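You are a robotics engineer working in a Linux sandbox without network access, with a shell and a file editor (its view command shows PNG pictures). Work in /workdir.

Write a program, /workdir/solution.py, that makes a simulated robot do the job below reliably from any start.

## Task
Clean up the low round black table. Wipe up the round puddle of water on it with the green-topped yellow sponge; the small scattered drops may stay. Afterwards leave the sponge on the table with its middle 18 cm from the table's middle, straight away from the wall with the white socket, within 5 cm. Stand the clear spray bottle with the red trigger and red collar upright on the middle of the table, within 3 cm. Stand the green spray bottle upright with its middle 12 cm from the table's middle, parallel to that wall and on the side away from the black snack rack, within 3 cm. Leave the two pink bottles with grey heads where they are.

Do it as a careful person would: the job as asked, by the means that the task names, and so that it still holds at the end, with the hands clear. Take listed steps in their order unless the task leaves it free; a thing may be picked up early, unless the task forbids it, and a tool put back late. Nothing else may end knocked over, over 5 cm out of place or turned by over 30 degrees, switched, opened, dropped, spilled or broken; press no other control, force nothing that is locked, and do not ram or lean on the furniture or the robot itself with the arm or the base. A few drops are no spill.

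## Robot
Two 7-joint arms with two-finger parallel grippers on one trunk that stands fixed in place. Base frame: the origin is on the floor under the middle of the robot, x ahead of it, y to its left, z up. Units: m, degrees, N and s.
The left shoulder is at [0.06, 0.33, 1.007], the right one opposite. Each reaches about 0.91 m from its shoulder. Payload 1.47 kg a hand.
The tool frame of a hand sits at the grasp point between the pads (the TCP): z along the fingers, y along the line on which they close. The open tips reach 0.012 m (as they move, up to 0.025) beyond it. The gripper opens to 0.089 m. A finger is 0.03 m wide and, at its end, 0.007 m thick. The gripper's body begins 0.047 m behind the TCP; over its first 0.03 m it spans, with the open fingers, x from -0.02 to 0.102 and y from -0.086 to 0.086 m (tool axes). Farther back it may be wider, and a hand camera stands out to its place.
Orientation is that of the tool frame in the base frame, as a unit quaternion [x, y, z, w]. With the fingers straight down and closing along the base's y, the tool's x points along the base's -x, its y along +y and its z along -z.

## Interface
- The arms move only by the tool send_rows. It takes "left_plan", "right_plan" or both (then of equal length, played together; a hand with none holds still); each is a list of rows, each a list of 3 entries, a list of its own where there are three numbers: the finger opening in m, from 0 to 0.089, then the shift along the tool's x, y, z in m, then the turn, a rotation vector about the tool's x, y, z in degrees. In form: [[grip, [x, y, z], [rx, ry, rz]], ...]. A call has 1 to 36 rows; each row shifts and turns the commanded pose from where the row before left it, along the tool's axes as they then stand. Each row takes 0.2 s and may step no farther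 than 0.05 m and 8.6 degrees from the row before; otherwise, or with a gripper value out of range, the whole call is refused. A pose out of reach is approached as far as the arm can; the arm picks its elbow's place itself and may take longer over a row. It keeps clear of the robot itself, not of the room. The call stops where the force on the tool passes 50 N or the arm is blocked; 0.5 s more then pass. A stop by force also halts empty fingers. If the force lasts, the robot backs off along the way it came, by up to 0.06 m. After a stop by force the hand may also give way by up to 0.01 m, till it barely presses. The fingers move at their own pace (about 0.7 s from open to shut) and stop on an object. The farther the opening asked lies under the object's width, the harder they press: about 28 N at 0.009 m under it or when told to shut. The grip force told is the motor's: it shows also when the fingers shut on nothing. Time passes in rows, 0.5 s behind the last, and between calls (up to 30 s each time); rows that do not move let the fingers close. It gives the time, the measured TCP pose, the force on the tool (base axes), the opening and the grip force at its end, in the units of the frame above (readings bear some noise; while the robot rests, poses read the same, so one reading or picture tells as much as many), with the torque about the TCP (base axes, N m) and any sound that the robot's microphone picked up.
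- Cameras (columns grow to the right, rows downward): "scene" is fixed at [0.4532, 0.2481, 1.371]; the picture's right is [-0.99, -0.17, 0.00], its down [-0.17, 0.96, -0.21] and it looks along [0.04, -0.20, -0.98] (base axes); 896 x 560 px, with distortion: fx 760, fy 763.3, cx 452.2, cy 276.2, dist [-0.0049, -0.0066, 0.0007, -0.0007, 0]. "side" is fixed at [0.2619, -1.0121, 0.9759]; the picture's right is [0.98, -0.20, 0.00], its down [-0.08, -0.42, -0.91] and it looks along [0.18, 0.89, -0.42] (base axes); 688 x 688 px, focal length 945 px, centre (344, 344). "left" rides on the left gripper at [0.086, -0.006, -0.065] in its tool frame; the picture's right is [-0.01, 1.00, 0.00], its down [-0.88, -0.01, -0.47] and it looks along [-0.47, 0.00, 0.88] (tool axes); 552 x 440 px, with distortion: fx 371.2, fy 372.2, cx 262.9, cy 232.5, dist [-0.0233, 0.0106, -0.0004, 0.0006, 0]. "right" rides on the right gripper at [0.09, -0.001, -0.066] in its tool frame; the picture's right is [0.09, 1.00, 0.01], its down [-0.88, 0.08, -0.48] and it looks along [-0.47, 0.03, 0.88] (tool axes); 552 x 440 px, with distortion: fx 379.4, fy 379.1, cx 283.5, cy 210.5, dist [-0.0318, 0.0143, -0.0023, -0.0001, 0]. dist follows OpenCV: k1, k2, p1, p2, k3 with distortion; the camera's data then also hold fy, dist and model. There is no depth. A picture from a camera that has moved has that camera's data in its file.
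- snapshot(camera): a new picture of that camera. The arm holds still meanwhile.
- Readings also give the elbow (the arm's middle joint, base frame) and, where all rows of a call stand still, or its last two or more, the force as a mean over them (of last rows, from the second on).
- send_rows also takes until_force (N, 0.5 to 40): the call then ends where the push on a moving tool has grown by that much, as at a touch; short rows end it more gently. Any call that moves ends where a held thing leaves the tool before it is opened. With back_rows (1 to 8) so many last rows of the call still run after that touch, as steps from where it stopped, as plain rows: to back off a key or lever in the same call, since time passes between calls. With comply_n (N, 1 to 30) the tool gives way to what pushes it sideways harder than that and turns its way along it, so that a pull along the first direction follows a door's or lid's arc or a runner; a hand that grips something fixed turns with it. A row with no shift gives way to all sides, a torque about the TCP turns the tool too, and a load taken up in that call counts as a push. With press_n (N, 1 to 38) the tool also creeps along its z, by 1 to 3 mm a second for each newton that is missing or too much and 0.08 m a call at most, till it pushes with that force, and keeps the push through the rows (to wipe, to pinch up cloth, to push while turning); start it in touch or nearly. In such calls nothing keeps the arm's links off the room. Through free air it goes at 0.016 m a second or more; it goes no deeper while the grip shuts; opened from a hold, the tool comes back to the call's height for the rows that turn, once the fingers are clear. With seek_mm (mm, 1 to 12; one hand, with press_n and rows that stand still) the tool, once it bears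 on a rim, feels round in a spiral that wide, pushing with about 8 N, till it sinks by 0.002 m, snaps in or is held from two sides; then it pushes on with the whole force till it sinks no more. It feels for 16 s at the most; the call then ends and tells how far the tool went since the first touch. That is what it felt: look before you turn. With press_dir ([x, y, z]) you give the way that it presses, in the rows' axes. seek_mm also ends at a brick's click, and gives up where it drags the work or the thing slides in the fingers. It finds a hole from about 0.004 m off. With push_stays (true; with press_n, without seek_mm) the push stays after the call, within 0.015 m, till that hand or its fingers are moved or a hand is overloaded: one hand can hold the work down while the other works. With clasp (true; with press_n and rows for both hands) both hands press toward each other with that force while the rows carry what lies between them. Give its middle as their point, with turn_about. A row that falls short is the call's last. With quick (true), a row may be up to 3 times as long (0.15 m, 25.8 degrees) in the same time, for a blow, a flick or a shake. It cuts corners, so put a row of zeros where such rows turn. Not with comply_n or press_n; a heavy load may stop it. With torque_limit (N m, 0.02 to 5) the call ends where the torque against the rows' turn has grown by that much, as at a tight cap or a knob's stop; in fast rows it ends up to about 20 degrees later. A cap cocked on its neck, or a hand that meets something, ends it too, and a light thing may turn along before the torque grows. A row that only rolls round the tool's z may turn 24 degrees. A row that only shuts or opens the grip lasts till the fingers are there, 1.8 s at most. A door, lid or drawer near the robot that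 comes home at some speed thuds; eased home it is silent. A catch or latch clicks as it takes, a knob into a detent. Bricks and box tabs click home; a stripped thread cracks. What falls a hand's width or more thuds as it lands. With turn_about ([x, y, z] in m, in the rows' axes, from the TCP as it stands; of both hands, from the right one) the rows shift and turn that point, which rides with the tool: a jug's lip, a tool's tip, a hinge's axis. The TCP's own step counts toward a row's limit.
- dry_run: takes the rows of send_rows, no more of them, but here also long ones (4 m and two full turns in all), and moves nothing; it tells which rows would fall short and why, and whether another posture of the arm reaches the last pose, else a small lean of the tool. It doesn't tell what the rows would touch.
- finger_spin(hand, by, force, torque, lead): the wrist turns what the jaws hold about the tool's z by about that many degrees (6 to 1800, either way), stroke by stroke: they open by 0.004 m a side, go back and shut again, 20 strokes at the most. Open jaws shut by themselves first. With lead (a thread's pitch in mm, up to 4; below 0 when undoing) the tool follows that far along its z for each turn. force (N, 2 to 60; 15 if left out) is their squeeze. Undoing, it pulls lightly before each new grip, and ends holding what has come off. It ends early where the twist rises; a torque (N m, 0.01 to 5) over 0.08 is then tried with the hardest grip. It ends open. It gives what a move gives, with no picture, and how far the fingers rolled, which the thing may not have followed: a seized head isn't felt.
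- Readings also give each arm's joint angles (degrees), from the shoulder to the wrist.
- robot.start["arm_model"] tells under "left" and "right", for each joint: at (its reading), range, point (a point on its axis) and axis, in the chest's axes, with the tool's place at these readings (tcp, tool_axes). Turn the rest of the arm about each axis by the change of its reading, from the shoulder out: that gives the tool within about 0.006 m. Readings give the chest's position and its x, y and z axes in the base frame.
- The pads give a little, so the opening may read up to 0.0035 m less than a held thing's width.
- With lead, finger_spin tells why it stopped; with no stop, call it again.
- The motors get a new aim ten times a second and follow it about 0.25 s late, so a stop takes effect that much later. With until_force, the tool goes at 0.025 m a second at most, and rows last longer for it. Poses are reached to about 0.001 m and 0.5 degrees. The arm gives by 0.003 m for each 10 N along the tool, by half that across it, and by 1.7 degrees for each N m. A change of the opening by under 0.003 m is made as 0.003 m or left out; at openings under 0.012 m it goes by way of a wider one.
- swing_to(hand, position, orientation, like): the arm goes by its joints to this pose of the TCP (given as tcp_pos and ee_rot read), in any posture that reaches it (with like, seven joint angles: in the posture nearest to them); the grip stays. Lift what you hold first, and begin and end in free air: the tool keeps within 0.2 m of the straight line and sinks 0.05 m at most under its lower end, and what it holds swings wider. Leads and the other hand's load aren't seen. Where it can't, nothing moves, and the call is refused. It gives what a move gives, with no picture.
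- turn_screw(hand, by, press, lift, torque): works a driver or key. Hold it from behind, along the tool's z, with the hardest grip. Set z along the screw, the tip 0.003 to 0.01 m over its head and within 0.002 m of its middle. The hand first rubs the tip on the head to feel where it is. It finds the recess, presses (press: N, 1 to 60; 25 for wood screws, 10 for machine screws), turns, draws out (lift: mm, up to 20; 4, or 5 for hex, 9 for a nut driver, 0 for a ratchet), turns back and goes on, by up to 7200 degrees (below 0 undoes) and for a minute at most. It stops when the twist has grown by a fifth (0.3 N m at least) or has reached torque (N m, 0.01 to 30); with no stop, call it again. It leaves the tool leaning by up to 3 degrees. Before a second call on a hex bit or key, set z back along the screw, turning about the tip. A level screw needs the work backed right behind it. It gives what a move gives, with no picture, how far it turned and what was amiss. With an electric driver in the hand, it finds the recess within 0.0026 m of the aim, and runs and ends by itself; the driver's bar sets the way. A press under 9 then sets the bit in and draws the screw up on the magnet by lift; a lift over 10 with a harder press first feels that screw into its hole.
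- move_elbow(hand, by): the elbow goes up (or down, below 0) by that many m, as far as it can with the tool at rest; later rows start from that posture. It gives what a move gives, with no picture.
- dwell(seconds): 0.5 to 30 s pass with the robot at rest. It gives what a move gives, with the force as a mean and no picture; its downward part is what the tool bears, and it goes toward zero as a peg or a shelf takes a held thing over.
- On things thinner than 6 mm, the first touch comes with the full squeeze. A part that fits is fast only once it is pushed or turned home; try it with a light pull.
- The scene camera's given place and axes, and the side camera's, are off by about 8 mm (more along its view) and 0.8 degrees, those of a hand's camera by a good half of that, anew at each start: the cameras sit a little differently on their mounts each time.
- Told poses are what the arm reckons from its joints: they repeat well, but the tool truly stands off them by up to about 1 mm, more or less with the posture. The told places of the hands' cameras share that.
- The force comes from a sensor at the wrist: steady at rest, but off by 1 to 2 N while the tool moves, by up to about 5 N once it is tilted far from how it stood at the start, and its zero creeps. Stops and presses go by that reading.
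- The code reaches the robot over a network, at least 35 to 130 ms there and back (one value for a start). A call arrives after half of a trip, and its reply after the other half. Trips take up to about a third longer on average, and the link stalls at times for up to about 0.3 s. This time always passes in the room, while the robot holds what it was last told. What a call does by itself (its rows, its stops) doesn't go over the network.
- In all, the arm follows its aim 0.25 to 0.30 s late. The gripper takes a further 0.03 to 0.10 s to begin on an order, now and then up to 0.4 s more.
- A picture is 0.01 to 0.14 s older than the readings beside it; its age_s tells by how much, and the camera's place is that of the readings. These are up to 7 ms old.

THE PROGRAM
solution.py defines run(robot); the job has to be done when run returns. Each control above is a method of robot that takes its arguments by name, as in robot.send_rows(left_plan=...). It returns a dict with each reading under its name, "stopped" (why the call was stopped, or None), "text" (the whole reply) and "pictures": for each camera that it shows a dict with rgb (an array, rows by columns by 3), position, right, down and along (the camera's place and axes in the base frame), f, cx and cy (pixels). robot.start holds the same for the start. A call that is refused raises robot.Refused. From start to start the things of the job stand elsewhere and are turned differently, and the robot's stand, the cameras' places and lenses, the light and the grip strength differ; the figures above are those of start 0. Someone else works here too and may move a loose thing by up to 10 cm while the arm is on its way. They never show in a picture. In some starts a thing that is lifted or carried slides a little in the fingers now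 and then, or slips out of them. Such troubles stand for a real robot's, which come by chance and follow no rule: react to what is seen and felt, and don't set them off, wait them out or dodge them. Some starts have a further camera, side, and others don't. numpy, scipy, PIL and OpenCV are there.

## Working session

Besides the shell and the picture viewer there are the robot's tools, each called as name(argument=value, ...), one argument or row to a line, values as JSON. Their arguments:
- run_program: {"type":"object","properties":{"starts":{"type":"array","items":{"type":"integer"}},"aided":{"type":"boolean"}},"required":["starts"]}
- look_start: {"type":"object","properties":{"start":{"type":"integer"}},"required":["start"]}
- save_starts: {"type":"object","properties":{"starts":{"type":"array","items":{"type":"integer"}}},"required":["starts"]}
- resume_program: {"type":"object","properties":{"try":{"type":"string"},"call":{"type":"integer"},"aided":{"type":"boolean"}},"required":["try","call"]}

Start 0 reads:
clock: 0.0
left_tcp_pos: [0.439, 0.2853, 0.609]
left_ee_rot: [0.0, 1.0, 0.0, 0.0]
left_force: [0.0, 0.0, 0.0]
left_moment: [0.0, 0.0, 0.0]
left_gripper_width: 0.0888
left_grip_force: 0.1
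left_joint angles: [-16.0, 42.5, 12.3, 134.0, -63.4, 9.3, -123.9]
left_elbow: [0.2899, 0.3839, 1.1881]
right_tcp_pos: [0.5806, -0.1041, 0.6073]
right_ee_rot: [0.0, 1.0, 0.001, 0.0]
right_force: [0.0, 0.0, 0.0]
right_moment: [0.0, 0.0, 0.0]
right_gripper_width: 0.0888
right_grip_force: 0.1
right_joint angles: [3.6, 59.3, 20.6, 96.3, -35.8, 31.1, -133.9]
right_elbow: [0.335, -0.2939, 1.1141]
chest position: [-0.0001, -0.0001, 1.0072]
chest axes: [[1.0, -0.0003, 0.0], [0.0003, 1.0, 0.0], [0.0, 0.0, 1.0]]
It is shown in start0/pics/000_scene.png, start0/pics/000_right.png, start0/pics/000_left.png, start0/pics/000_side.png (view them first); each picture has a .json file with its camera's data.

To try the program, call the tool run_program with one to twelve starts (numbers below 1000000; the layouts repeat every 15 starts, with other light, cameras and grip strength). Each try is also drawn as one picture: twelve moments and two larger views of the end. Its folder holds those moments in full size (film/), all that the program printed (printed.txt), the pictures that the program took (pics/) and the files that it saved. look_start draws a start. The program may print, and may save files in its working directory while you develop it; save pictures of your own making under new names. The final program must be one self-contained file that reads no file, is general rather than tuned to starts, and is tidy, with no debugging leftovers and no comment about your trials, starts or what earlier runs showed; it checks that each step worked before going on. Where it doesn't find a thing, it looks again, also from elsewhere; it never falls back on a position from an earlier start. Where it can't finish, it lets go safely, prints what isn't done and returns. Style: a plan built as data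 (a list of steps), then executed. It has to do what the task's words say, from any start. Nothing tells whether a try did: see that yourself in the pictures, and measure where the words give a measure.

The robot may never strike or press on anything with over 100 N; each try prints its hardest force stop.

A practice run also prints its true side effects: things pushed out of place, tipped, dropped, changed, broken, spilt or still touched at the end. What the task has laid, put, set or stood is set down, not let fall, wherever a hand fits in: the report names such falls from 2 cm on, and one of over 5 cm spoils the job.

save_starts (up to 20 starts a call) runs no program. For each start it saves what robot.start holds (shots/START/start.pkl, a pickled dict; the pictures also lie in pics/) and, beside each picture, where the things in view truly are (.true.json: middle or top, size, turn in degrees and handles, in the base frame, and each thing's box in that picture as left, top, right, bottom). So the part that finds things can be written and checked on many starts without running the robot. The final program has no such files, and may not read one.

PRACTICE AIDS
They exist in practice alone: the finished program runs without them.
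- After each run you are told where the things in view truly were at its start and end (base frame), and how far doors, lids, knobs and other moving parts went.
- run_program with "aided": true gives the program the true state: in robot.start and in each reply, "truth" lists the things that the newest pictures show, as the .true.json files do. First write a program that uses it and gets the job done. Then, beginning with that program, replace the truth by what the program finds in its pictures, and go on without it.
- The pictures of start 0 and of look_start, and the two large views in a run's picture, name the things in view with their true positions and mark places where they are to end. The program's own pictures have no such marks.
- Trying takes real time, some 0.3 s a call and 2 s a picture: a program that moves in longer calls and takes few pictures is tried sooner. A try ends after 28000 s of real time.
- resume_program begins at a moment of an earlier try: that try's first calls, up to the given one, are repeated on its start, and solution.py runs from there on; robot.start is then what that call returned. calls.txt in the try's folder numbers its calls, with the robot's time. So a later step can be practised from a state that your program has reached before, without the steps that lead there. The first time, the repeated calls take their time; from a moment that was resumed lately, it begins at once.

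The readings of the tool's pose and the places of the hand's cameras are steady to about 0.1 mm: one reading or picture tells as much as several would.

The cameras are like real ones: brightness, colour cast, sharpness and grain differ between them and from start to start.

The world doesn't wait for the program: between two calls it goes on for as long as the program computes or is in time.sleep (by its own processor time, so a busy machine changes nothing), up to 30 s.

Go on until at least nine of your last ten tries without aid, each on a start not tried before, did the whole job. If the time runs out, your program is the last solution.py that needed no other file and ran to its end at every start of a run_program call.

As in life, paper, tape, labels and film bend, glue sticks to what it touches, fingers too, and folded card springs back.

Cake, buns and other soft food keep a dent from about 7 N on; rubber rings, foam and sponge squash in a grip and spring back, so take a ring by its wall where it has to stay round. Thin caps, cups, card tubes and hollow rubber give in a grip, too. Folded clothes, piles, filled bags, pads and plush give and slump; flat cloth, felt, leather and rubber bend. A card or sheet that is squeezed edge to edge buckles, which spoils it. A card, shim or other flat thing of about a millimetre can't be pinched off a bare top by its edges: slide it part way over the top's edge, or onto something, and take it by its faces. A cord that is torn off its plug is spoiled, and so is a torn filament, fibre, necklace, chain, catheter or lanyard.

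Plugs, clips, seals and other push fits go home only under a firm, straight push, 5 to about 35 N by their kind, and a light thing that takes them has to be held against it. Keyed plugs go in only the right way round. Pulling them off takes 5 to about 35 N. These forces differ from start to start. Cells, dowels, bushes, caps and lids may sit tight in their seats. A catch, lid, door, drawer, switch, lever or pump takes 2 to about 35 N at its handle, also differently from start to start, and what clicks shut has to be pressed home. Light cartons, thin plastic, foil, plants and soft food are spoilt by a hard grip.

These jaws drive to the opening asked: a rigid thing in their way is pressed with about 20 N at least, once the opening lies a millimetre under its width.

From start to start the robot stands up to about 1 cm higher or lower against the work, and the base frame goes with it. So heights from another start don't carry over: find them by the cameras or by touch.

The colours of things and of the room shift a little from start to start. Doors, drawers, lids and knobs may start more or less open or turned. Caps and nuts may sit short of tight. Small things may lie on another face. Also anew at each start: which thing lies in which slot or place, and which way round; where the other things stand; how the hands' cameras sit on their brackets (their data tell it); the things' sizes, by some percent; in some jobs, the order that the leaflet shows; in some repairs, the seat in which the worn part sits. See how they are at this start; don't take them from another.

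```bash
cd /workdir; ls -laR . | head -50; cat start0/pics/*.json; nproc; python3 -c "import cv2, scipy, numpy; print(cv2.__version__, scipy.__version__, numpy.__version__)"
```

```text
.:
total 16
drwxr-xr-x  4 agent agent 4096 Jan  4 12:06 .
drwxr-xr-x 22 root  root  4096 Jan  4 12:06 ..
drwxr-xr-x  2 agent agent 4096 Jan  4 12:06 pics
drwxr-xr-x  3 agent agent 4096 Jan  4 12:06 start0

./pics:
total 8
drwxr-xr-x 2 agent agent 4096 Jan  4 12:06 .
drwxr-xr-x 4 agent agent 4096 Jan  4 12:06 ..

./start0:
total 12
drwxr-xr-x 3 agent agent 4096 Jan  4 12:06 .
drwxr-xr-x 4 agent agent 4096 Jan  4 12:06 ..
drwxr-xr-x 2 agent agent 4096 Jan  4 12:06 pics

./start0/pics:
total 1728
drwxr-xr-x 2 agent agent   4096 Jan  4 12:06 .
drwxr-xr-x 3 agent agent   4096 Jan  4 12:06 ..
-rw-r--r-- 1 agent agent    275 Jan  1  1970 000_left.json
-rw-r--r-- 1 agent agent 317701 Jan  1  1970 000_left.png
-rw-r--r-- 1 agent agent    280 Jan  1  1970 000_right.json
-rw-r--r-- 1 agent agent 303272 Jan  1  1970 000_right.png
-rw-r--r-- 1 agent agent    275 Jan  1  1970 000_scene.json
-rw-r--r-- 1 agent agent 567880 Jan  1  1970 000_scene.png
-rw-r--r-- 1 agent agent    199 Jan  1  1970 000_side.json
-rw-r--r-- 1 agent agent 546958 Jan  1  1970 000_side.png
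{"position": [0.3538, 0.2785, 0.6747], "right": [0.0062, 1.0, 0.0033], "down": [0.8807, -0.0071, 0.4735], "along": [0.4735, -0.0001, -0.8808], "f": 371.2, "cx": 262.9, "cy": 232.5, "fy": 372.2, "dist": [-0.0233, 0.0106, -0.0004, 0.0006, 0], "model": "radial", "age_s": 0.038}{"position": [0.4893, -0.1054, 0.6728], "right": [-0.0909, 0.9958, -0.0104], "down": [0.8755, 0.0849, 0.4756], "along": [0.4744, 0.0341, -0.8796], "f": 379.4, "cx": 283.5, "cy": 210.5, "fy": 379.1, "dist": [-0.0318, 0.0143, -0.0023, -0.0001, 0], "model": "radial", "age_s": 0.049}{"position": [0.4532, 0.2481, 1.371], "right": [-0.9854, -0.17, 0.0], "down": [-0.1663, 0.9639, -0.208], "along": [0.0354, -0.2049, -0.9781], "f": 760.0, "cx": 452.2, "cy": 276.2, "fy": 763.3, "dist": [-0.0049, -0.0066, 0.0007, -0.0007, 0], "model": "radial", "age_s": 0.055}{"position": [0.2619, -1.0121, 0.9759], "right": [0.9804, -0.1968, 0.0], "down": [-0.0836, -0.4164, -0.9053], "along": [0.1782, 0.8876, -0.4247], "f": 945.1, "cx": 344.0, "cy": 344.0, "age_s": 0.024}2
4.12.0 1.16.1 2.3.5
```

View /workdir/start0/pics/000_scene.png

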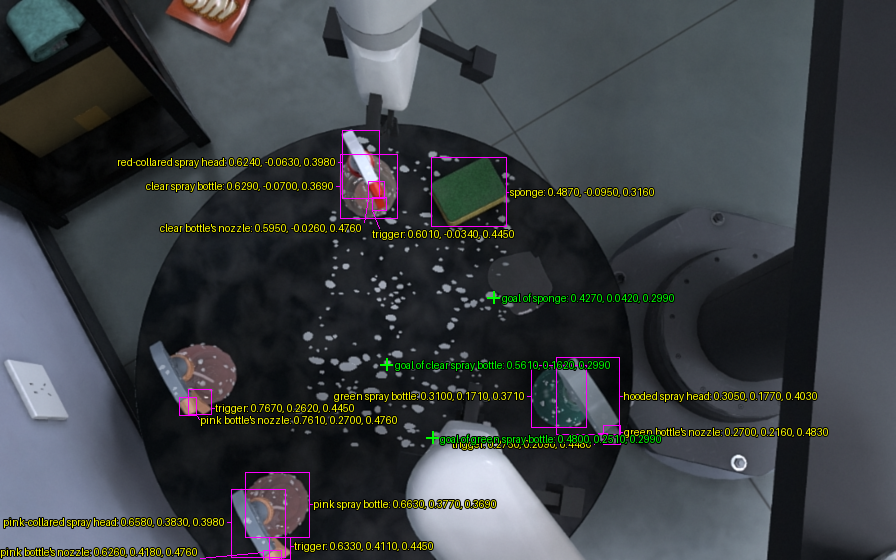

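View /workdir/start0/pics/000_side.png

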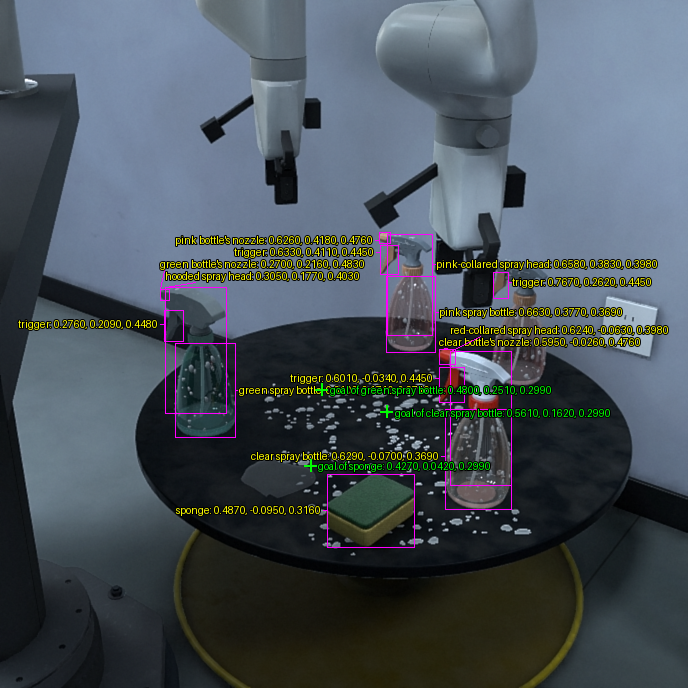

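View /workdir/start0/pics/000_left.png

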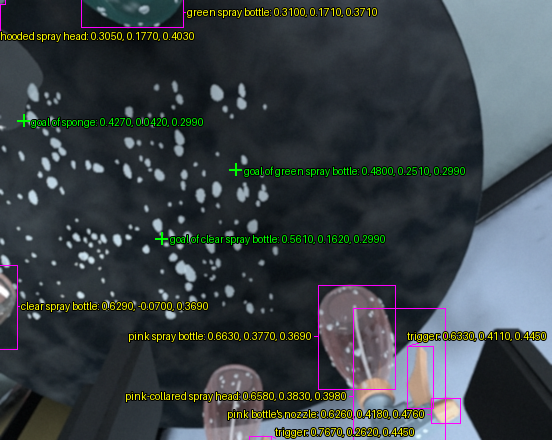

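View /workdir/start0/pics/000_right.png

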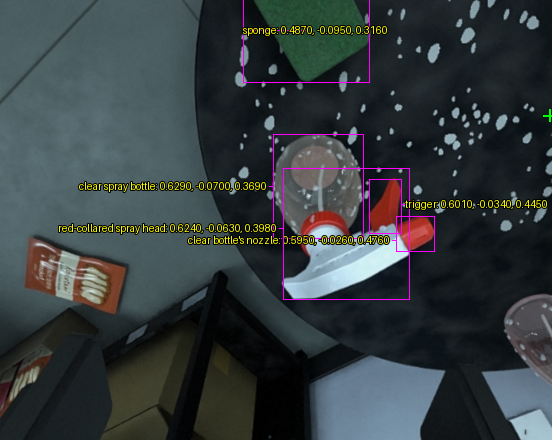

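save_starts(
  starts=[0,1,2,3,4,5,6,7,8,9,10,11,12,13,14,15,16,17,18,19],
)

```text
shots/0: start.pkl, pics/000_scene.true.json, pics/000_right.true.json, pics/000_left.true.json, pics/000_side.true.json
shots/1: start.pkl, pics/000_scene.true.json, pics/000_right.true.json, pics/000_left.true.json, pics/000_side.true.json
shots/2: start.pkl, pics/000_scene.true.json, pics/000_right.true.json, pics/000_left.true.json, pics/000_side.true.json
shots/3: start.pkl, pics/000_scene.true.json, pics/000_right.true.json, pics/000_left.true.json, pics/000_side.true.json
shots/4: start.pkl, pics/000_scene.true.json, pics/000_right.true.json, pics/000_left.true.json, pics/000_side.true.json
shots/5: start.pkl, pics/000_scene.true.json, pics/000_right.true.json, pics/000_left.true.json, pics/000_side.true.json
shots/6: start.pkl, pics/000_scene.true.json, pics/000_right.true.json, pics/000_left.true.json, pics/000_side.true.json
shots/7: start.pkl, pics/000_scene.true.json, pics/000_right.true.json, pics/000_left.true.json, pics/000_side.true.json
shots/8: start.pkl, pics/000_scene.true.json, pics/000_right.true.json, pics/000_left.true.json, pics/000_side.true.json
shots/9: start.pkl, pics/000_scene.true.json, pics/000_right.true.json, pics/000_left.true.json, pics/000_side.true.json
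shots/10: start.pkl, pics/000_scene.true.json, pics/000_right.true.json, pics/000_left.true.json, pics/000_side.true.json
shots/11: start.pkl, pics/000_scene.true.json, pics/000_right.true.json, pics/000_left.true.json, pics/000_side.true.json
shots/12: start.pkl, pics/000_scene.true.json, pics/000_right.true.json, pics/000_left.true.json, pics/000_side.true.json
shots/13: start.pkl, pics/000_scene.true.json, pics/000_right.true.json, pics/000_left.true.json, pics/000_side.true.json
shots/14: start.pkl, pics/000_scene.true.json, pics/000_right.true.json, pics/000_left.true.json, pics/000_side.true.json
shots/15: start.pkl, pics/000_scene.true.json, pics/000_right.true.json, pics/000_left.true.json, pics/000_side.true.json
shots/16: start.pkl, pics/000_scene.true.json, pics/000_right.true.json, pics/000_left.true.json, pics/000_side.true.json
shots/17: start.pkl, pics/000_scene.true.json, pics/000_right.true.json, pics/000_left.true.json, pics/000_side.true.json
shots/18: start.pkl, pics/000_scene.true.json, pics/000_right.true.json, pics/000_left.true.json, pics/000_side.true.json
shots/19: start.pkl, pics/000_scene.true.json, pics/000_right.true.json, pics/000_left.true.json, pics/000_side.true.json
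```

```bash
cd /workdir; ls shots/0 shots/0/pics shots/1/pics; cat shots/0/pics/000_scene.true.json; echo; python3 -c "
import pickle
s=pickle.load(open('shots/0/start.pkl','rb'))
for k,v in s.items():
    if k=='pictures':
        for c,p in v.items(): print(c,{a:(b if a!='rgb' else b.shape) for a,b in p.items()})
    else: print(k,':',v)
"
```

```text
shots/0:
pics
start.pkl

shots/0/pics:
000_left.json
000_left.png
000_left.true.json
000_right.json
000_right.png
000_right.true.json
000_scene.json
000_scene.png
000_scene.true.json
000_side.json
000_side.png
000_side.true.json

shots/1/pics:
000_left.json
000_left.png
000_left.true.json
000_right.json
000_right.png
000_right.true.json
000_scene.json
000_scene.png
000_scene.true.json
000_side.json
000_side.png
000_side.true.json
{"time_s": 0.0, "things": [{"name": "sponge", "centre": [0.487, -0.095, 0.316], "corners": [[0.505, -0.044, 0.303], [0.434, -0.098, 0.317], [0.47, -0.146, 0.303], [0.541, -0.091, 0.303]], "top_z": 0.332, "box": [431, 157, 506, 226]}, {"name": "round table", "top": [0.563, 0.161, 0.3], "size": [0.49, 0.49], "yaw": -48.0}, {"name": "green spray bottle", "centre": [0.31, 0.171, 0.371], "size": [0.083, 0.083, 0.142], "yaw": -48.0, "tilt": 0, "foot_top_z": [0.3, 0.442], "box": [531, 365, 586, 427]}, {"name": "clear spray bottle", "centre": [0.629, -0.07, 0.369], "size": [0.079, 0.079, 0.139], "yaw": -53.0, "tilt": 0, "foot_top_z": [0.3, 0.439], "box": [340, 154, 397, 218]}, {"name": "clear bottle's nozzle", "centre": [0.595, -0.026, 0.476], "handles": [[0.595, -0.025, 0.476]], "moves": "turns", "axis": [-0.6, 0.8, 0.0], "pivot": [0.599, -0.03, 0.476], "now": 90.0, "shut_open": [0.0, 90.0], "box": [368, 181, 384, 198]}, {"name": "red-collared spray head", "centre": [0.624, -0.063, 0.398], "size": [0.077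, 0.034, 0.18], "yaw": -53.0, "tilt": 0, "foot_top_z": [0.308, 0.488], "box": [342, 130, 379, 198]}, {"name": "trigger", "centre": [0.601, -0.034, 0.445], "handles": [[0.597, -0.028, 0.435]], "moves": "turns", "axis": [-0.8, -0.6, 0.0], "pivot": [0.605, -0.038, 0.471], "now": -0.0, "shut_open": [0.0, 20.0], "box": [372, 197, 386, 210]}, {"name": "hooded spray head", "centre": [0.305, 0.177, 0.403], "size": [0.089, 0.034, 0.191], "yaw": -48.0, "tilt": 0, "foot_top_z": [0.308, 0.499], "box": [556, 357, 619, 434]}, {"name": "green bottle's nozzle", "centre": [0.27, 0.216, 0.483], "handles": [[0.269, 0.217, 0.483]], "moves": "turns", "axis": [-0.67, 0.74, 0.0], "pivot": [0.273, 0.212, 0.483], "now": 90.0, "shut_open": [0.0, 90.0], "box": [603, 425, 620, 444]}, {"name": "trigger", "centre": [0.276, 0.209, 0.448], "handles": [[0.271, 0.215, 0.438]], "moves": "turns", "axis": [-0.74, -0.67, 0.0], "pivot": [0.28, 0.204, 0.474], "now": -0.0, "shut_open": [0.0, 20.0], "box": [598, 433, 607, 441]}, {"name": "pink bottle's nozzle", "centre": [0.626, 0.418, 0.476], "handles": [[0.626, 0.419, 0.476]], "moves": "turns", "axis": [-0.67, 0.74, 0.0], "pivot": [0.63, 0.414, 0.476], "now": 90.0, "shut_open": [0.0, 90.0], "box": [263, 550, 281, 565]}, {"name": "pink-collared spray head", "centre": [0.658, 0.383, 0.398], "size": [0.077, 0.034, 0.18], "yaw": -48.0, "tilt": 0, "foot_top_z": [0.308, 0.488], "box": [231, 489, 285, 557]}, {"name": "trigger", "centre": [0.633, 0.411, 0.445], "handles": [[0.628, 0.416, 0.435]], "moves": "turns", "axis": [-0.74, -0.67, 0.0], "pivot": [0.637, 0.407, 0.471], "now": -0.0, "shut_open": [0.0, 20.0], "box": [269, 537, 290, 559]}, {"name": "pink bottle's nozzle", "centre": [0.761, 0.27, 0.476], "handles": [[0.76, 0.271, 0.476]], "moves": "turns", "axis": [-0.67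, 0.74, 0.0], "pivot": [0.764, 0.266, 0.476], "now": 90.0, "shut_open": [0.0, 90.0], "box": [179, 397, 196, 415]}, {"name": "pink spray bottle", "centre": [0.663, 0.377, 0.369], "size": [0.079, 0.079, 0.139], "yaw": -48.0, "tilt": 0, "foot_top_z": [0.3, 0.439], "box": [245, 472, 309, 537]}, {"name": "trigger", "centre": [0.767, 0.262, 0.445], "handles": [[0.762, 0.268, 0.435]], "moves": "turns", "axis": [-0.74, -0.67, 0.0], "pivot": [0.771, 0.258, 0.471], "now": -0.0, "shut_open": [0.0, 20.0], "box": [188, 389, 211, 414]}]}
stopped : None
text : clock: 0.0
left_tcp_pos: [0.439, 0.2853, 0.609]
left_ee_rot: [0.0, 1.0, 0.0, 0.0]
left_force: [0.0, 0.0, 0.0]
left_moment: [0.0, 0.0, 0.0]
left_gripper_width: 0.0888
left_grip_force: 0.1
left_joint angles: [-16.0, 42.5, 12.3, 134.0, -63.4, 9.3, -123.9]
left_elbow: [0.2899, 0.3839, 1.1881]
right_tcp_pos: [0.5806, -0.1041, 0.6073]
right_ee_rot: [0.0, 1.0, 0.001, 0.0]
right_force: [0.0, 0.0, 0.0]
right_moment: [0.0, 0.0, 0.0]
right_gripper_width: 0.0888
right_grip_force: 0.1
right_joint angles: [3.6, 59.3, 20.6, 96.3, -35.8, 31.1, -133.9]
right_elbow: [0.335, -0.2939, 1.1141]
chest position: [-0.0001, -0.0001, 1.0072]
chest axes: [[1.0, -0.0003, 0.0], [0.0003, 1.0, 0.0], [0.0, 0.0, 1.0]]
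clock : 0.0
left_tcp_pos : [0.439, 0.2853, 0.609]
left_ee_rot : [0.0, 1.0, 0.0, 0.0]
left_force : [0.0, 0.0, 0.0]
left_moment : [0.0, 0.0, 0.0]
left_gripper_width : 0.0888
left_grip_force : 0.1
left_joint angles : [-16.0, 42.5, 12.3, 134.0, -63.4, 9.3, -123.9]
left_elbow : [0.2899, 0.3839, 1.1881]
right_tcp_pos : [0.5806, -0.1041, 0.6073]
right_ee_rot : [0.0, 1.0, 0.001, 0.0]
right_force : [0.0, 0.0, 0.0]
right_moment : [0.0, 0.0, 0.0]
right_gripper_width : 0.0888
right_grip_force : 0.1
right_joint angles : [3.6, 59.3, 20.6, 96.3, -35.8, 31.1, -133.9]
right_elbow : [0.335, -0.2939, 1.1141]
chest position : [-0.0001, -0.0001, 1.0072]
chest axes : [[1.0, -0.0003, 0.0], [0.0003, 1.0, 0.0], [0.0, 0.0, 1.0]]
scene {'position': array([0.4532, 0.2481, 1.371 ]), 'right': array([-0.9854, -0.17  ,  0.    ]), 'down': array([-0.1663,  0.9639, -0.208 ]), 'along': array([ 0.0354, -0.2049, -0.9781]), 'f': 760.0, 'cx': 452.2, 'cy': 276.2, 'fy': 763.3, 'dist': array([-0.0049, -0.0066,  0.0007, -0.0007,  0.    ]), 'model': 'radial', 'age_s': 0.055, 'rgb': (560, 896, 3)}
right {'position': array([ 0.4893, -0.1054,  0.6728]), 'right': array([-0.0909,  0.9958, -0.0104]), 'down': array([0.8755, 0.0849, 0.4756]), 'along': array([ 0.4744,  0.0341, -0.8796]), 'f': 379.4, 'cx': 283.5, 'cy': 210.5, 'fy': 379.1, 'dist': array([-0.0318,  0.0143, -0.0023, -0.0001,  0.    ]), 'model': 'radial', 'age_s': 0.049, 'rgb': (440, 552, 3)}
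left {'position': array([0.3538, 0.2785, 0.6747]), 'right': array([0.0062, 1.    , 0.0033]), 'down': array([ 0.8807, -0.0071,  0.4735]), 'along': array([ 4.735e-01, -1.000e-04, -8.808e-01]), 'f': 371.2, 'cx': 262.9, 'cy': 232.5, 'fy': 372.2, 'dist': array([-0.0233,  0.0106, -0.0004,  0.0006,  0.    ]), 'model': 'radial', 'age_s': 0.038, 'rgb': (440, 552, 3)}
side {'position': array([ 0.2619, -1.0121,  0.9759]), 'right': array([ 0.9804, -0.1968,  0.    ]), 'down': array([-0.0836, -0.4164, -0.9053]), 'along': array([ 0.1782,  0.8876, -0.4247]), 'f': 945.1, 'cx': 344.0, 'cy': 344.0, 'age_s': 0.024, 'rgb': (688, 688, 3)}
arm_model : {'left': {'at': [-16.05, 42.52, 12.3, 134.01, -63.35, 9.27, -123.85], 'range': [[-175.0, 175.0], [-116.0, 118.0], [-175.0, 175.0], [-3.0, 181.0], [-175.0, 175.0], [-95.0, 178.0], [-175.0, 175.0]], 'point': [[0.06, 0.33, 0.0], [0.06, 0.33, 0.0], [0.2503, 0.3847, 0.216], [0.2897, 0.3844, 0.1813], [0.3968, 0.3487, -0.1512], [0.3968, 0.3487, -0.1512], [0.4391, 0.2855, -0.2482]], 'axis': [[0.0, 0.0, -1.0], [-0.2764, 0.961, 0.0], [-0.6495, -0.1868, -0.7371], [-0.1191, 0.9824, -0.144], [-0.0889, 0.1339, 0.987], [0.8304, 0.5571, -0.0008], [0.0009, 0.0001, 1.0]], 'slides': [False, False, False, False, False, False, False], 'tcp': [0.4389, 0.2855, -0.398], 'tool_axes': [[-1.0, -0.0001, 0.0009], [-0.0001, 1.0, -0.0001], [-0.0009, -0.0001, -1.0]]}, 'right': {'at': [3.6, 59.28, 20.62, 96.28, -35.78, 31.09, -133.86], 'range': [[-175.0, 175.0], [-116.0, 118.0], [-175.0, 175.0], [-3.0, 181.0], [-175.0, 175.0], [-95.0, 178.0], [-175.0, 175.0]], 'point': [[0.06, -0.33, 0.0], [0.06, -0.33, 0.0], [0.3114, -0.3142, 0.1497], [0.3353, -0.2942, 0.1074], [0.528, -0.159, -0.1531], [0.528, -0.159, -0.1531], [0.5808, -0.1041, -0.25]], 'axis': [[0.0, 0.0, 1.0], [-0.0627, 0.998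, 0.0], [0.858, 0.0539, 0.5108], [-0.2382, 0.9228, 0.3027], [0.3585, 0.3732, -0.8557], [-0.721, 0.693, 0.0002], [0.0007, 0.0011, -1.0]], 'slides': [False, False, False, False, False, False, False], 'tcp': [0.5809, -0.1039, -0.3998], 'tool_axes': [[-1.0, 0.0001, -0.0007], [0.0001, 1.0, 0.0011], [0.0007, 0.0011, -1.0]]}}
```

```bash
cd /workdir; mkdir -p dev; cat > dev/common.py <<'E'
import pickle, json, glob, numpy as np, cv2
def load(n):
    s=pickle.load(open(f'/workdir/shots/{n}/start.pkl','rb'))
    T=[]
    for f in sorted(glob.glob(f'/workdir/shots/{n}/pics/*.true.json')):
        for t in json.load(open(f))['things']:
            key=(t['name'],tuple(t.get('centre',t.get('top',[]))))
            if key not in [(u['name'],tuple(u.get('centre',u.get('top',[])))) for u in T]: T.append(t)
    return s,T
def grid(ims,cols,w=None):
    h=max(i.shape[0] for i in ims); w=max(i.shape[1] for i in ims)
    rows=(len(ims)+cols-1)//cols
    o=np.zeros((rows*h,cols*w,3),np.uint8)
    for k,i in enumerate(ims):
        if i.ndim==2: i=np.dstack([i]*3)
        o[k//cols*h:k//cols*h+i.shape[0],k%cols*w:k%cols*w+i.shape[1]]=i
    return o
def save(p,rgb): cv2.imwrite(p,np.ascontiguousarray(rgb[...,::-1]) if rgb.ndim==3 else rgb)
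def label(im,t):
    im=np.ascontiguousarray(im).copy(); cv2.putText(im,str(t),(5,20),0,0.7,(255,255,0),2); return im
E
cd dev; python3 -c "
from common import *
names=set()
for n in range(20):
    s,T=load(n)
    print(n,list(s['pictures']),'L',s['left_tcp_pos'],'R',s['right_tcp_pos'],'scene',s['pictures']['scene']['position'],s['pictures']['scene']['along'],s['pictures']['scene']['f'],s['pictures']['scene']['rgb'].shape, s['chest position'])
    for t in T:
        names.add(t['name'])
        if t['name'] in ('sponge','round table','green spray bottle','clear spray bottle','pink spray bottle') or 'pudd' in t['name']:
            print('    ',t['name'],t.get('centre',t.get('top')),t.get('size'),t.get('yaw'),t.get('foot_top_z',t.get('top_z')))
print(names)
for a in range(0,20,6):
    save(f'scene{a}.png',grid([label(cv2.resize(load(n)[0]['pictures']['scene']['rgb'],None,fx=.8,fy=.8,interpolation=cv2.INTER_AREA),n) for n in range(a,min(20,a+6))],2))
"
```

```text
0 ['scene', 'right', 'left', 'side'] L [0.439, 0.2853, 0.609] R [0.5806, -0.1041, 0.6073] scene [0.4532 0.2481 1.371 ] [ 0.0354 -0.2049 -0.9781] 760.0 (560, 896, 3) [-0.0001, -0.0001, 1.0072]
     sponge [0.487, -0.095, 0.316] None None 0.332
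     round table [0.563, 0.161, 0.3] [0.49, 0.49] -48.0 None
     green spray bottle [0.31, 0.171, 0.371] [0.083, 0.083, 0.142] -48.0 [0.3, 0.442]
     clear spray bottle [0.629, -0.07, 0.369] [0.079, 0.079, 0.139] -53.0 [0.3, 0.439]
     pink spray bottle [0.663, 0.377, 0.369] [0.079, 0.079, 0.139] -48.0 [0.3, 0.439]
1 ['scene', 'right', 'left', 'side'] L [0.4979, 0.1987, 0.531] R [0.4648, -0.1965, 0.5691] scene [0.417  0.101  1.3632] [ 0.049  -0.0878 -0.9949] 754.3 (560, 896, 3) [0.0001, -0.0001, 1.0069]
     sponge [0.527, -0.204, 0.308] None None 0.323
     round table [0.566, 0.062, 0.291] [0.49, 0.49] -38.0 None
     green spray bottle [0.305, 0.032, 0.362] [0.083, 0.083, 0.142] -43.0 [0.291, 0.433]
     clear spray bottle [0.691, -0.166, 0.361] [0.079, 0.079, 0.139] -39.0 [0.291, 0.43]
     pink spray bottle [0.628, 0.292, 0.361] [0.079, 0.079, 0.139] -38.0 [0.291, 0.43]
2 ['scene', 'right', 'left', 'side'] L [0.5169, 0.3062, 0.5747] R [0.5141, -0.123, 0.5902] scene [0.7887 0.002  1.3112] [-0.2975  0.0404 -0.9539] 523.7 (560, 896, 3) [-0.0, 0.0001, 1.0068]
     sponge [0.514, -0.109, 0.311] None None 0.326
     round table [0.563, 0.169, 0.294] [0.49, 0.49] -45.0 None
     green spray bottle [0.298, 0.156, 0.365] [0.083, 0.083, 0.142] -46.0 [0.294, 0.436]
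     clear spray bottle [0.646, -0.07, 0.364] [0.079, 0.079, 0.139] -42.0 [0.294, 0.433]
     pink spray bottle [0.651, 0.391, 0.364] [0.079, 0.079, 0.139] -45.0 [0.294, 0.433]
3 ['scene', 'right', 'left', 'side'] L [0.578, 0.2552, 0.5835] R [0.6258, -0.1574, 0.5414] scene [ 0.4694 -0.1504  1.336 ] [-0.0316  0.2496 -0.9678] 760.0 (560, 896, 3) [-0.0, -0.0001, 1.0069]
     sponge [0.487, -0.117, 0.309] None None 0.324
     round table [0.541, 0.138, 0.293] [0.49, 0.49] -45.0 None
     green spray bottle [0.29, 0.136, 0.364] [0.083, 0.083, 0.142] -48.0 [0.293, 0.435]
     clear spray bottle [0.633, -0.087, 0.362] [0.079, 0.079, 0.139] -41.0 [0.293, 0.432]
     pink spray bottle [0.631, 0.359, 0.362] [0.079, 0.079, 0.139] -45.0 [0.293, 0.432]
     pink spray bottle [0.772, 0.217, 0.362] [0.079, 0.079, 0.139] -45.0 [0.293, 0.432]
4 ['scene', 'right', 'left', 'side'] L [0.5452, 0.1773, 0.603] R [0.5272, -0.2687, 0.5441] scene [ 0.3491 -0.1551  1.3237] [ 0.0958  0.1791 -0.9792] 783.1 (560, 896, 3) [0.0, -0.0002, 1.0069]
     sponge [0.513, -0.164, 0.309] None None 0.325
     round table [0.559, 0.091, 0.293] [0.49, 0.49] -42.0 None
     green spray bottle [0.304, 0.069, 0.364] [0.083, 0.083, 0.142] -45.0 [0.293, 0.435]
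     clear spray bottle [0.669, -0.135, 0.362] [0.079, 0.079, 0.139] -39.0 [0.293, 0.432]
     pink spray bottle [0.638, 0.316, 0.362] [0.079, 0.079, 0.139] -42.0 [0.293, 0.432]
5 ['scene', 'right', 'left', 'side'] L [0.4877, 0.2073, 0.5749] R [0.5654, -0.1749, 0.5343] scene [ 0.5471 -0.0624  1.3723] [-0.051   0.1172 -0.9918] 754.8 (560, 896, 3) [-0.0001, 0.0001, 1.0072]
     sponge [0.505, -0.167, 0.317] None None 0.332
     round table [0.592, 0.099, 0.3] [0.49, 0.49] -48.0 None
     green spray bottle [0.328, 0.113, 0.371] [0.083, 0.083, 0.142] -48.0 [0.3, 0.442]
     clear spray bottle [0.669, -0.147, 0.37] [0.079, 0.079, 0.139] -43.0 [0.3, 0.439]
     pink spray bottle [0.692, 0.316, 0.37] [0.079, 0.079, 0.139] -48.0 [0.3, 0.439]
6 ['scene', 'right', 'left', 'side'] L [0.5084, -0.0253, 0.5659] R [0.1853, -0.71, 0.5287] scene [ 0.534  -0.2699  1.3855] [-0.1744 -0.0411 -0.9838] 651.5 (560, 896, 3) [0.0002, 0.0, 1.0072]
     sponge [0.294, -0.484, 0.321] None None 0.337
     round table [0.497, -0.319, 0.305] [0.49, 0.49] -84.0 None
     green spray bottle [0.297, -0.146, 0.376] [0.083, 0.083, 0.142] -89.0 [0.305, 0.447]
     clear spray bottle [0.423, -0.565, 0.374] [0.079, 0.079, 0.139] -86.0 [0.305, 0.444]
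     pink spray bottle [0.706, -0.204, 0.374] [0.079, 0.079, 0.139] -84.0 [0.305, 0.444]
7 ['scene', 'right', 'left', 'side'] L [0.5366, 0.1686, 0.5435] R [0.5353, -0.2375, 0.5717] scene [0.5884 0.0028 1.3654] [-0.1344 -0.0051 -0.9909] 528.1 (560, 896, 3) [-0.0, 0.0, 1.0071]
     sponge [0.407, -0.155, 0.313] None None 0.329
     round table [0.619, 0.018, 0.297] [0.49, 0.49] -84.0 None
     green spray bottle [0.422, 0.192, 0.368] [0.083, 0.083, 0.142] -80.0 [0.297, 0.439]
     clear spray bottle [0.54, -0.222, 0.367] [0.079, 0.079, 0.139] -84.0 [0.297, 0.436]
     pink spray bottle [0.828, 0.132, 0.367] [0.079, 0.079, 0.139] -84.0 [0.297, 0.436]
     round table [0.619, 0.018, 0.147] [0.706, 0.706, 0.3] -84.0 [-0.003, 0.297]
8 ['scene', 'right', 'left', 'side'] L [0.483, 0.1804, 0.5251] R [0.4599, -0.2627, 0.6112] scene [ 0.4771 -0.0818  1.3574] [-0.0215  0.1229 -0.9922] 752.5 (560, 896, 3) [-0.0, 0.0001, 1.0069]
     sponge [0.503, -0.174, 0.311] None None 0.327
     round table [0.549, 0.089, 0.295] [0.49, 0.49] -44.0 None
     green spray bottle [0.29, 0.074, 0.366] [0.083, 0.083, 0.142] -42.0 [0.295, 0.437]
     clear spray bottle [0.653, -0.135, 0.364] [0.079, 0.079, 0.139] -42.0 [0.295, 0.434]
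     pink spray bottle [0.633, 0.312, 0.364] [0.079, 0.079, 0.139] -44.0 [0.295, 0.434]
9 ['scene', 'right', 'left', 'side'] L [0.5011, 0.1841, 0.6076] R [0.4725, -0.1731, 0.5553] scene [ 0.3325 -0.025   1.3618] [ 0.0477  0.0507 -0.9976] 694.1 (560, 896, 3) [-0.0, -0.0, 1.0071]
     sponge [0.424, -0.164, 0.309] None None 0.324
     round table [0.514, 0.083, 0.292] [0.49, 0.49] -50.0 None
     green spray bottle [0.26, 0.092, 0.363] [0.083, 0.083, 0.142] -56.0 [0.292, 0.434]
     clear spray bottle [0.583, -0.142, 0.362] [0.079, 0.079, 0.139] -51.0 [0.292, 0.431]
     pink spray bottle [0.624, 0.294, 0.362] [0.079, 0.079, 0.139] -50.0 [0.292, 0.431]
10 ['scene', 'right', 'left', 'side'] L [0.4574, -0.0672, 0.5316] R [0.3094, -0.4379, 0.6129] scene [ 0.5059 -0.2225  1.3692] [-0.1387  0.0182 -0.9902] 490.3 (560, 896, 3) [0.0, 0.0001, 1.007]
     sponge [0.323, -0.442, 0.313] None None 0.329
     round table [0.524, -0.261, 0.297] [0.49, 0.49] -83.0 None
     green spray bottle [0.317, -0.115, 0.368] [0.083, 0.083, 0.142] -82.0 [0.297, 0.439]
     clear spray bottle [0.464, -0.499, 0.366] [0.079, 0.079, 0.139] -88.0 [0.297, 0.436]
     pink spray bottle [0.73, -0.141, 0.366] [0.079, 0.079, 0.139] -83.0 [0.297, 0.436]
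11 ['scene', 'right', 'left', 'side'] L [0.5408, 0.2003, 0.5339] R [0.5242, -0.1974, 0.5701] scene [ 0.7459 -0.1673  1.3006] [-0.303   0.2058 -0.9305] 615.7 (560, 896, 3) [0.0001, 0.0001, 1.0069]
     sponge [0.495, -0.164, 0.315] None None 0.331
     round table [0.56, 0.108, 0.299] [0.49, 0.49] -45.0 None
     green spray bottle [0.303, 0.1, 0.37] [0.083, 0.083, 0.142] -45.0 [0.299, 0.441]
     clear spray bottle [0.656, -0.118, 0.368] [0.079, 0.079, 0.139] -41.0 [0.299, 0.438]
     pink spray bottle [0.651, 0.328, 0.368] [0.079, 0.079, 0.139] -45.0 [0.299, 0.438]
12 ['scene', 'right', 'left', 'side'] L [0.5601, 0.2746, 0.6054] R [0.4901, -0.2804, 0.5749] scene [0.3328 0.3296 1.322 ] [ 0.1553 -0.3629 -0.9188] 767.6 (560, 896, 3) [-0.0001, -0.0001, 1.007]
     sponge [0.504, -0.194, 0.321] None None 0.337
     round table [0.584, 0.078, 0.305] [0.49, 0.49] -49.0 None
     green spray bottle [0.33, 0.088, 0.376] [0.083, 0.083, 0.142] -50.0 [0.305, 0.447]
     clear spray bottle [0.656, -0.171, 0.375] [0.079, 0.079, 0.139] -43.0 [0.305, 0.444]
     pink spray bottle [0.688, 0.293, 0.375] [0.079, 0.079, 0.139] -49.0 [0.305, 0.444]
13 ['scene', 'right', 'left', 'side'] L [0.4886, 0.2312, 0.5408] R [0.4706, -0.2249, 0.5279] scene [ 0.5717 -0.025   1.3715] [-0.1031  0.0137 -0.9946] 512.3 (560, 896, 3) [0.0, -0.0001, 1.0071]
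     sponge [0.503, -0.15, 0.321] None None 0.337
     round table [0.57, 0.104, 0.305] [0.49, 0.49] -46.0 None
     green spray bottle [0.299, 0.104, 0.376] [0.083, 0.083, 0.142] -41.0 [0.305, 0.447]
     clear spray bottle [0.659, -0.139, 0.374] [0.079, 0.079, 0.139] -48.0 [0.305, 0.444]
     pink spray bottle [0.663, 0.324, 0.374] [0.079, 0.079, 0.139] -46.0 [0.305, 0.444]
14 ['scene', 'right', 'left', 'side'] L [0.5106, 0.1996, 0.5486] R [0.4315, -0.167, 0.6237] scene [0.2361 0.0516 1.3488] [ 0.2302 -0.0313 -0.9726] 674.2 (560, 896, 3) [0.0001, -0.0002, 1.007]
     sponge [0.492, -0.137, 0.312] None None 0.327
     round table [0.555, 0.127, 0.295] [0.49, 0.49] -44.0 None
     green spray bottle [0.293, 0.121, 0.366] [0.083, 0.083, 0.142] -49.0 [0.295, 0.437]
     clear spray bottle [0.64, -0.106, 0.365] [0.079, 0.079, 0.139] -44.0 [0.295, 0.434]
     pink spray bottle [0.639, 0.35, 0.365] [0.079, 0.079, 0.139] -44.0 [0.295, 0.434]
15 ['scene', 'right', 'left', 'side'] L [0.4475, 0.2845, 0.6059] R [0.6073, -0.1569, 0.5363] scene [0.5423 0.1976 1.3719] [-0.1064 -0.1203 -0.987 ] 634.9 (560, 896, 3) [-0.0001, -0.0001, 1.007]
     sponge [0.487, -0.095, 0.316] None None 0.332
     round table [0.563, 0.161, 0.3] [0.49, 0.49] -48.0 None
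     green spray bottle [0.31, 0.171, 0.371] [0.083, 0.083, 0.142] -48.0 [0.3, 0.442]
     clear spray bottle [0.629, -0.07, 0.369] [0.079, 0.079, 0.139] -53.0 [0.3, 0.439]
     pink spray bottle [0.663, 0.377, 0.369] [0.079, 0.079, 0.139] -48.0 [0.3, 0.439]
16 ['scene', 'right', 'left', 'side'] L [0.508, 0.1136, 0.5292] R [0.4591, -0.3065, 0.6222] scene [ 0.328  -0.1746  1.3251] [ 0.1287  0.1865 -0.974 ] 767.6 (560, 896, 3) [0.0001, 0.0, 1.0072]
     sponge [0.527, -0.204, 0.308] None None 0.323
     round table [0.566, 0.062, 0.291] [0.49, 0.49] -38.0 None
     green spray bottle [0.305, 0.032, 0.362] [0.083, 0.083, 0.142] -43.0 [0.291, 0.433]
     clear spray bottle [0.691, -0.166, 0.361] [0.079, 0.079, 0.139] -39.0 [0.291, 0.43]
     pink spray bottle [0.628, 0.292, 0.361] [0.079, 0.079, 0.139] -38.0 [0.291, 0.43]
17 ['scene', 'right', 'left', 'side'] L [0.4851, 0.3017, 0.5284] R [0.6038, -0.1926, 0.5229] scene [0.2849 0.247  1.343 ] [ 0.1619 -0.1795 -0.9703] 745.1 (560, 896, 3) [0.0001, 0.0001, 1.0071]
     sponge [0.514, -0.109, 0.311] None None 0.326
     round table [0.563, 0.169, 0.294] [0.49, 0.49] -45.0 None
     green spray bottle [0.298, 0.156, 0.365] [0.083, 0.083, 0.142] -46.0 [0.294, 0.436]
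     clear spray bottle [0.646, -0.07, 0.364] [0.079, 0.079, 0.139] -42.0 [0.294, 0.433]
     pink spray bottle [0.651, 0.391, 0.364] [0.079, 0.079, 0.139] -45.0 [0.294, 0.433]
18 ['scene', 'right', 'left', 'side'] L [0.5936, 0.2935, 0.5665] R [0.45, -0.1098, 0.5311] scene [0.5032 0.1738 1.3677] [-0.0854 -0.1165 -0.9895] 659.7 (560, 896, 3) [-0.0, -0.0001, 1.0071]
     sponge [0.487, -0.117, 0.309] None None 0.324
     round table [0.541, 0.138, 0.293] [0.49, 0.49] -45.0 None
     green spray bottle [0.29, 0.136, 0.364] [0.083, 0.083, 0.142] -48.0 [0.293, 0.435]
     clear spray bottle [0.633, -0.087, 0.362] [0.079, 0.079, 0.139] -41.0 [0.293, 0.432]
     pink spray bottle [0.631, 0.359, 0.362] [0.079, 0.079, 0.139] -45.0 [0.293, 0.432]
     pink spray bottle [0.772, 0.217, 0.362] [0.079, 0.079, 0.139] -45.0 [0.293, 0.432]
19 ['scene', 'right', 'left', 'side'] L [0.4931, 0.1907, 0.5353] R [0.4843, -0.1685, 0.5452] scene [0.3464 0.1998 1.343 ] [ 0.1195 -0.1684 -0.9784] 764.2 (560, 896, 3) [0.0001, -0.0, 1.0069]
     sponge [0.513, -0.164, 0.309] None None 0.325
     round table [0.559, 0.091, 0.293] [0.49, 0.49] -42.0 None
     green spray bottle [0.304, 0.069, 0.364] [0.083, 0.083, 0.142] -45.0 [0.293, 0.435]
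     clear spray bottle [0.669, -0.135, 0.362] [0.079, 0.079, 0.139] -39.0 [0.293, 0.432]
     pink spray bottle [0.638, 0.316, 0.362] [0.079, 0.079, 0.139] -42.0 [0.293, 0.432]
{"green bottle's nozzle", "clear bottle's nozzle", 'sponge', 'red-collared spray head', 'hooded spray head', 'pink-collared spray head', 'green spray bottle', 'trigger', 'round table', 'clear spray bottle', "pink bottle's nozzle", 'pink spray bottle'}
```

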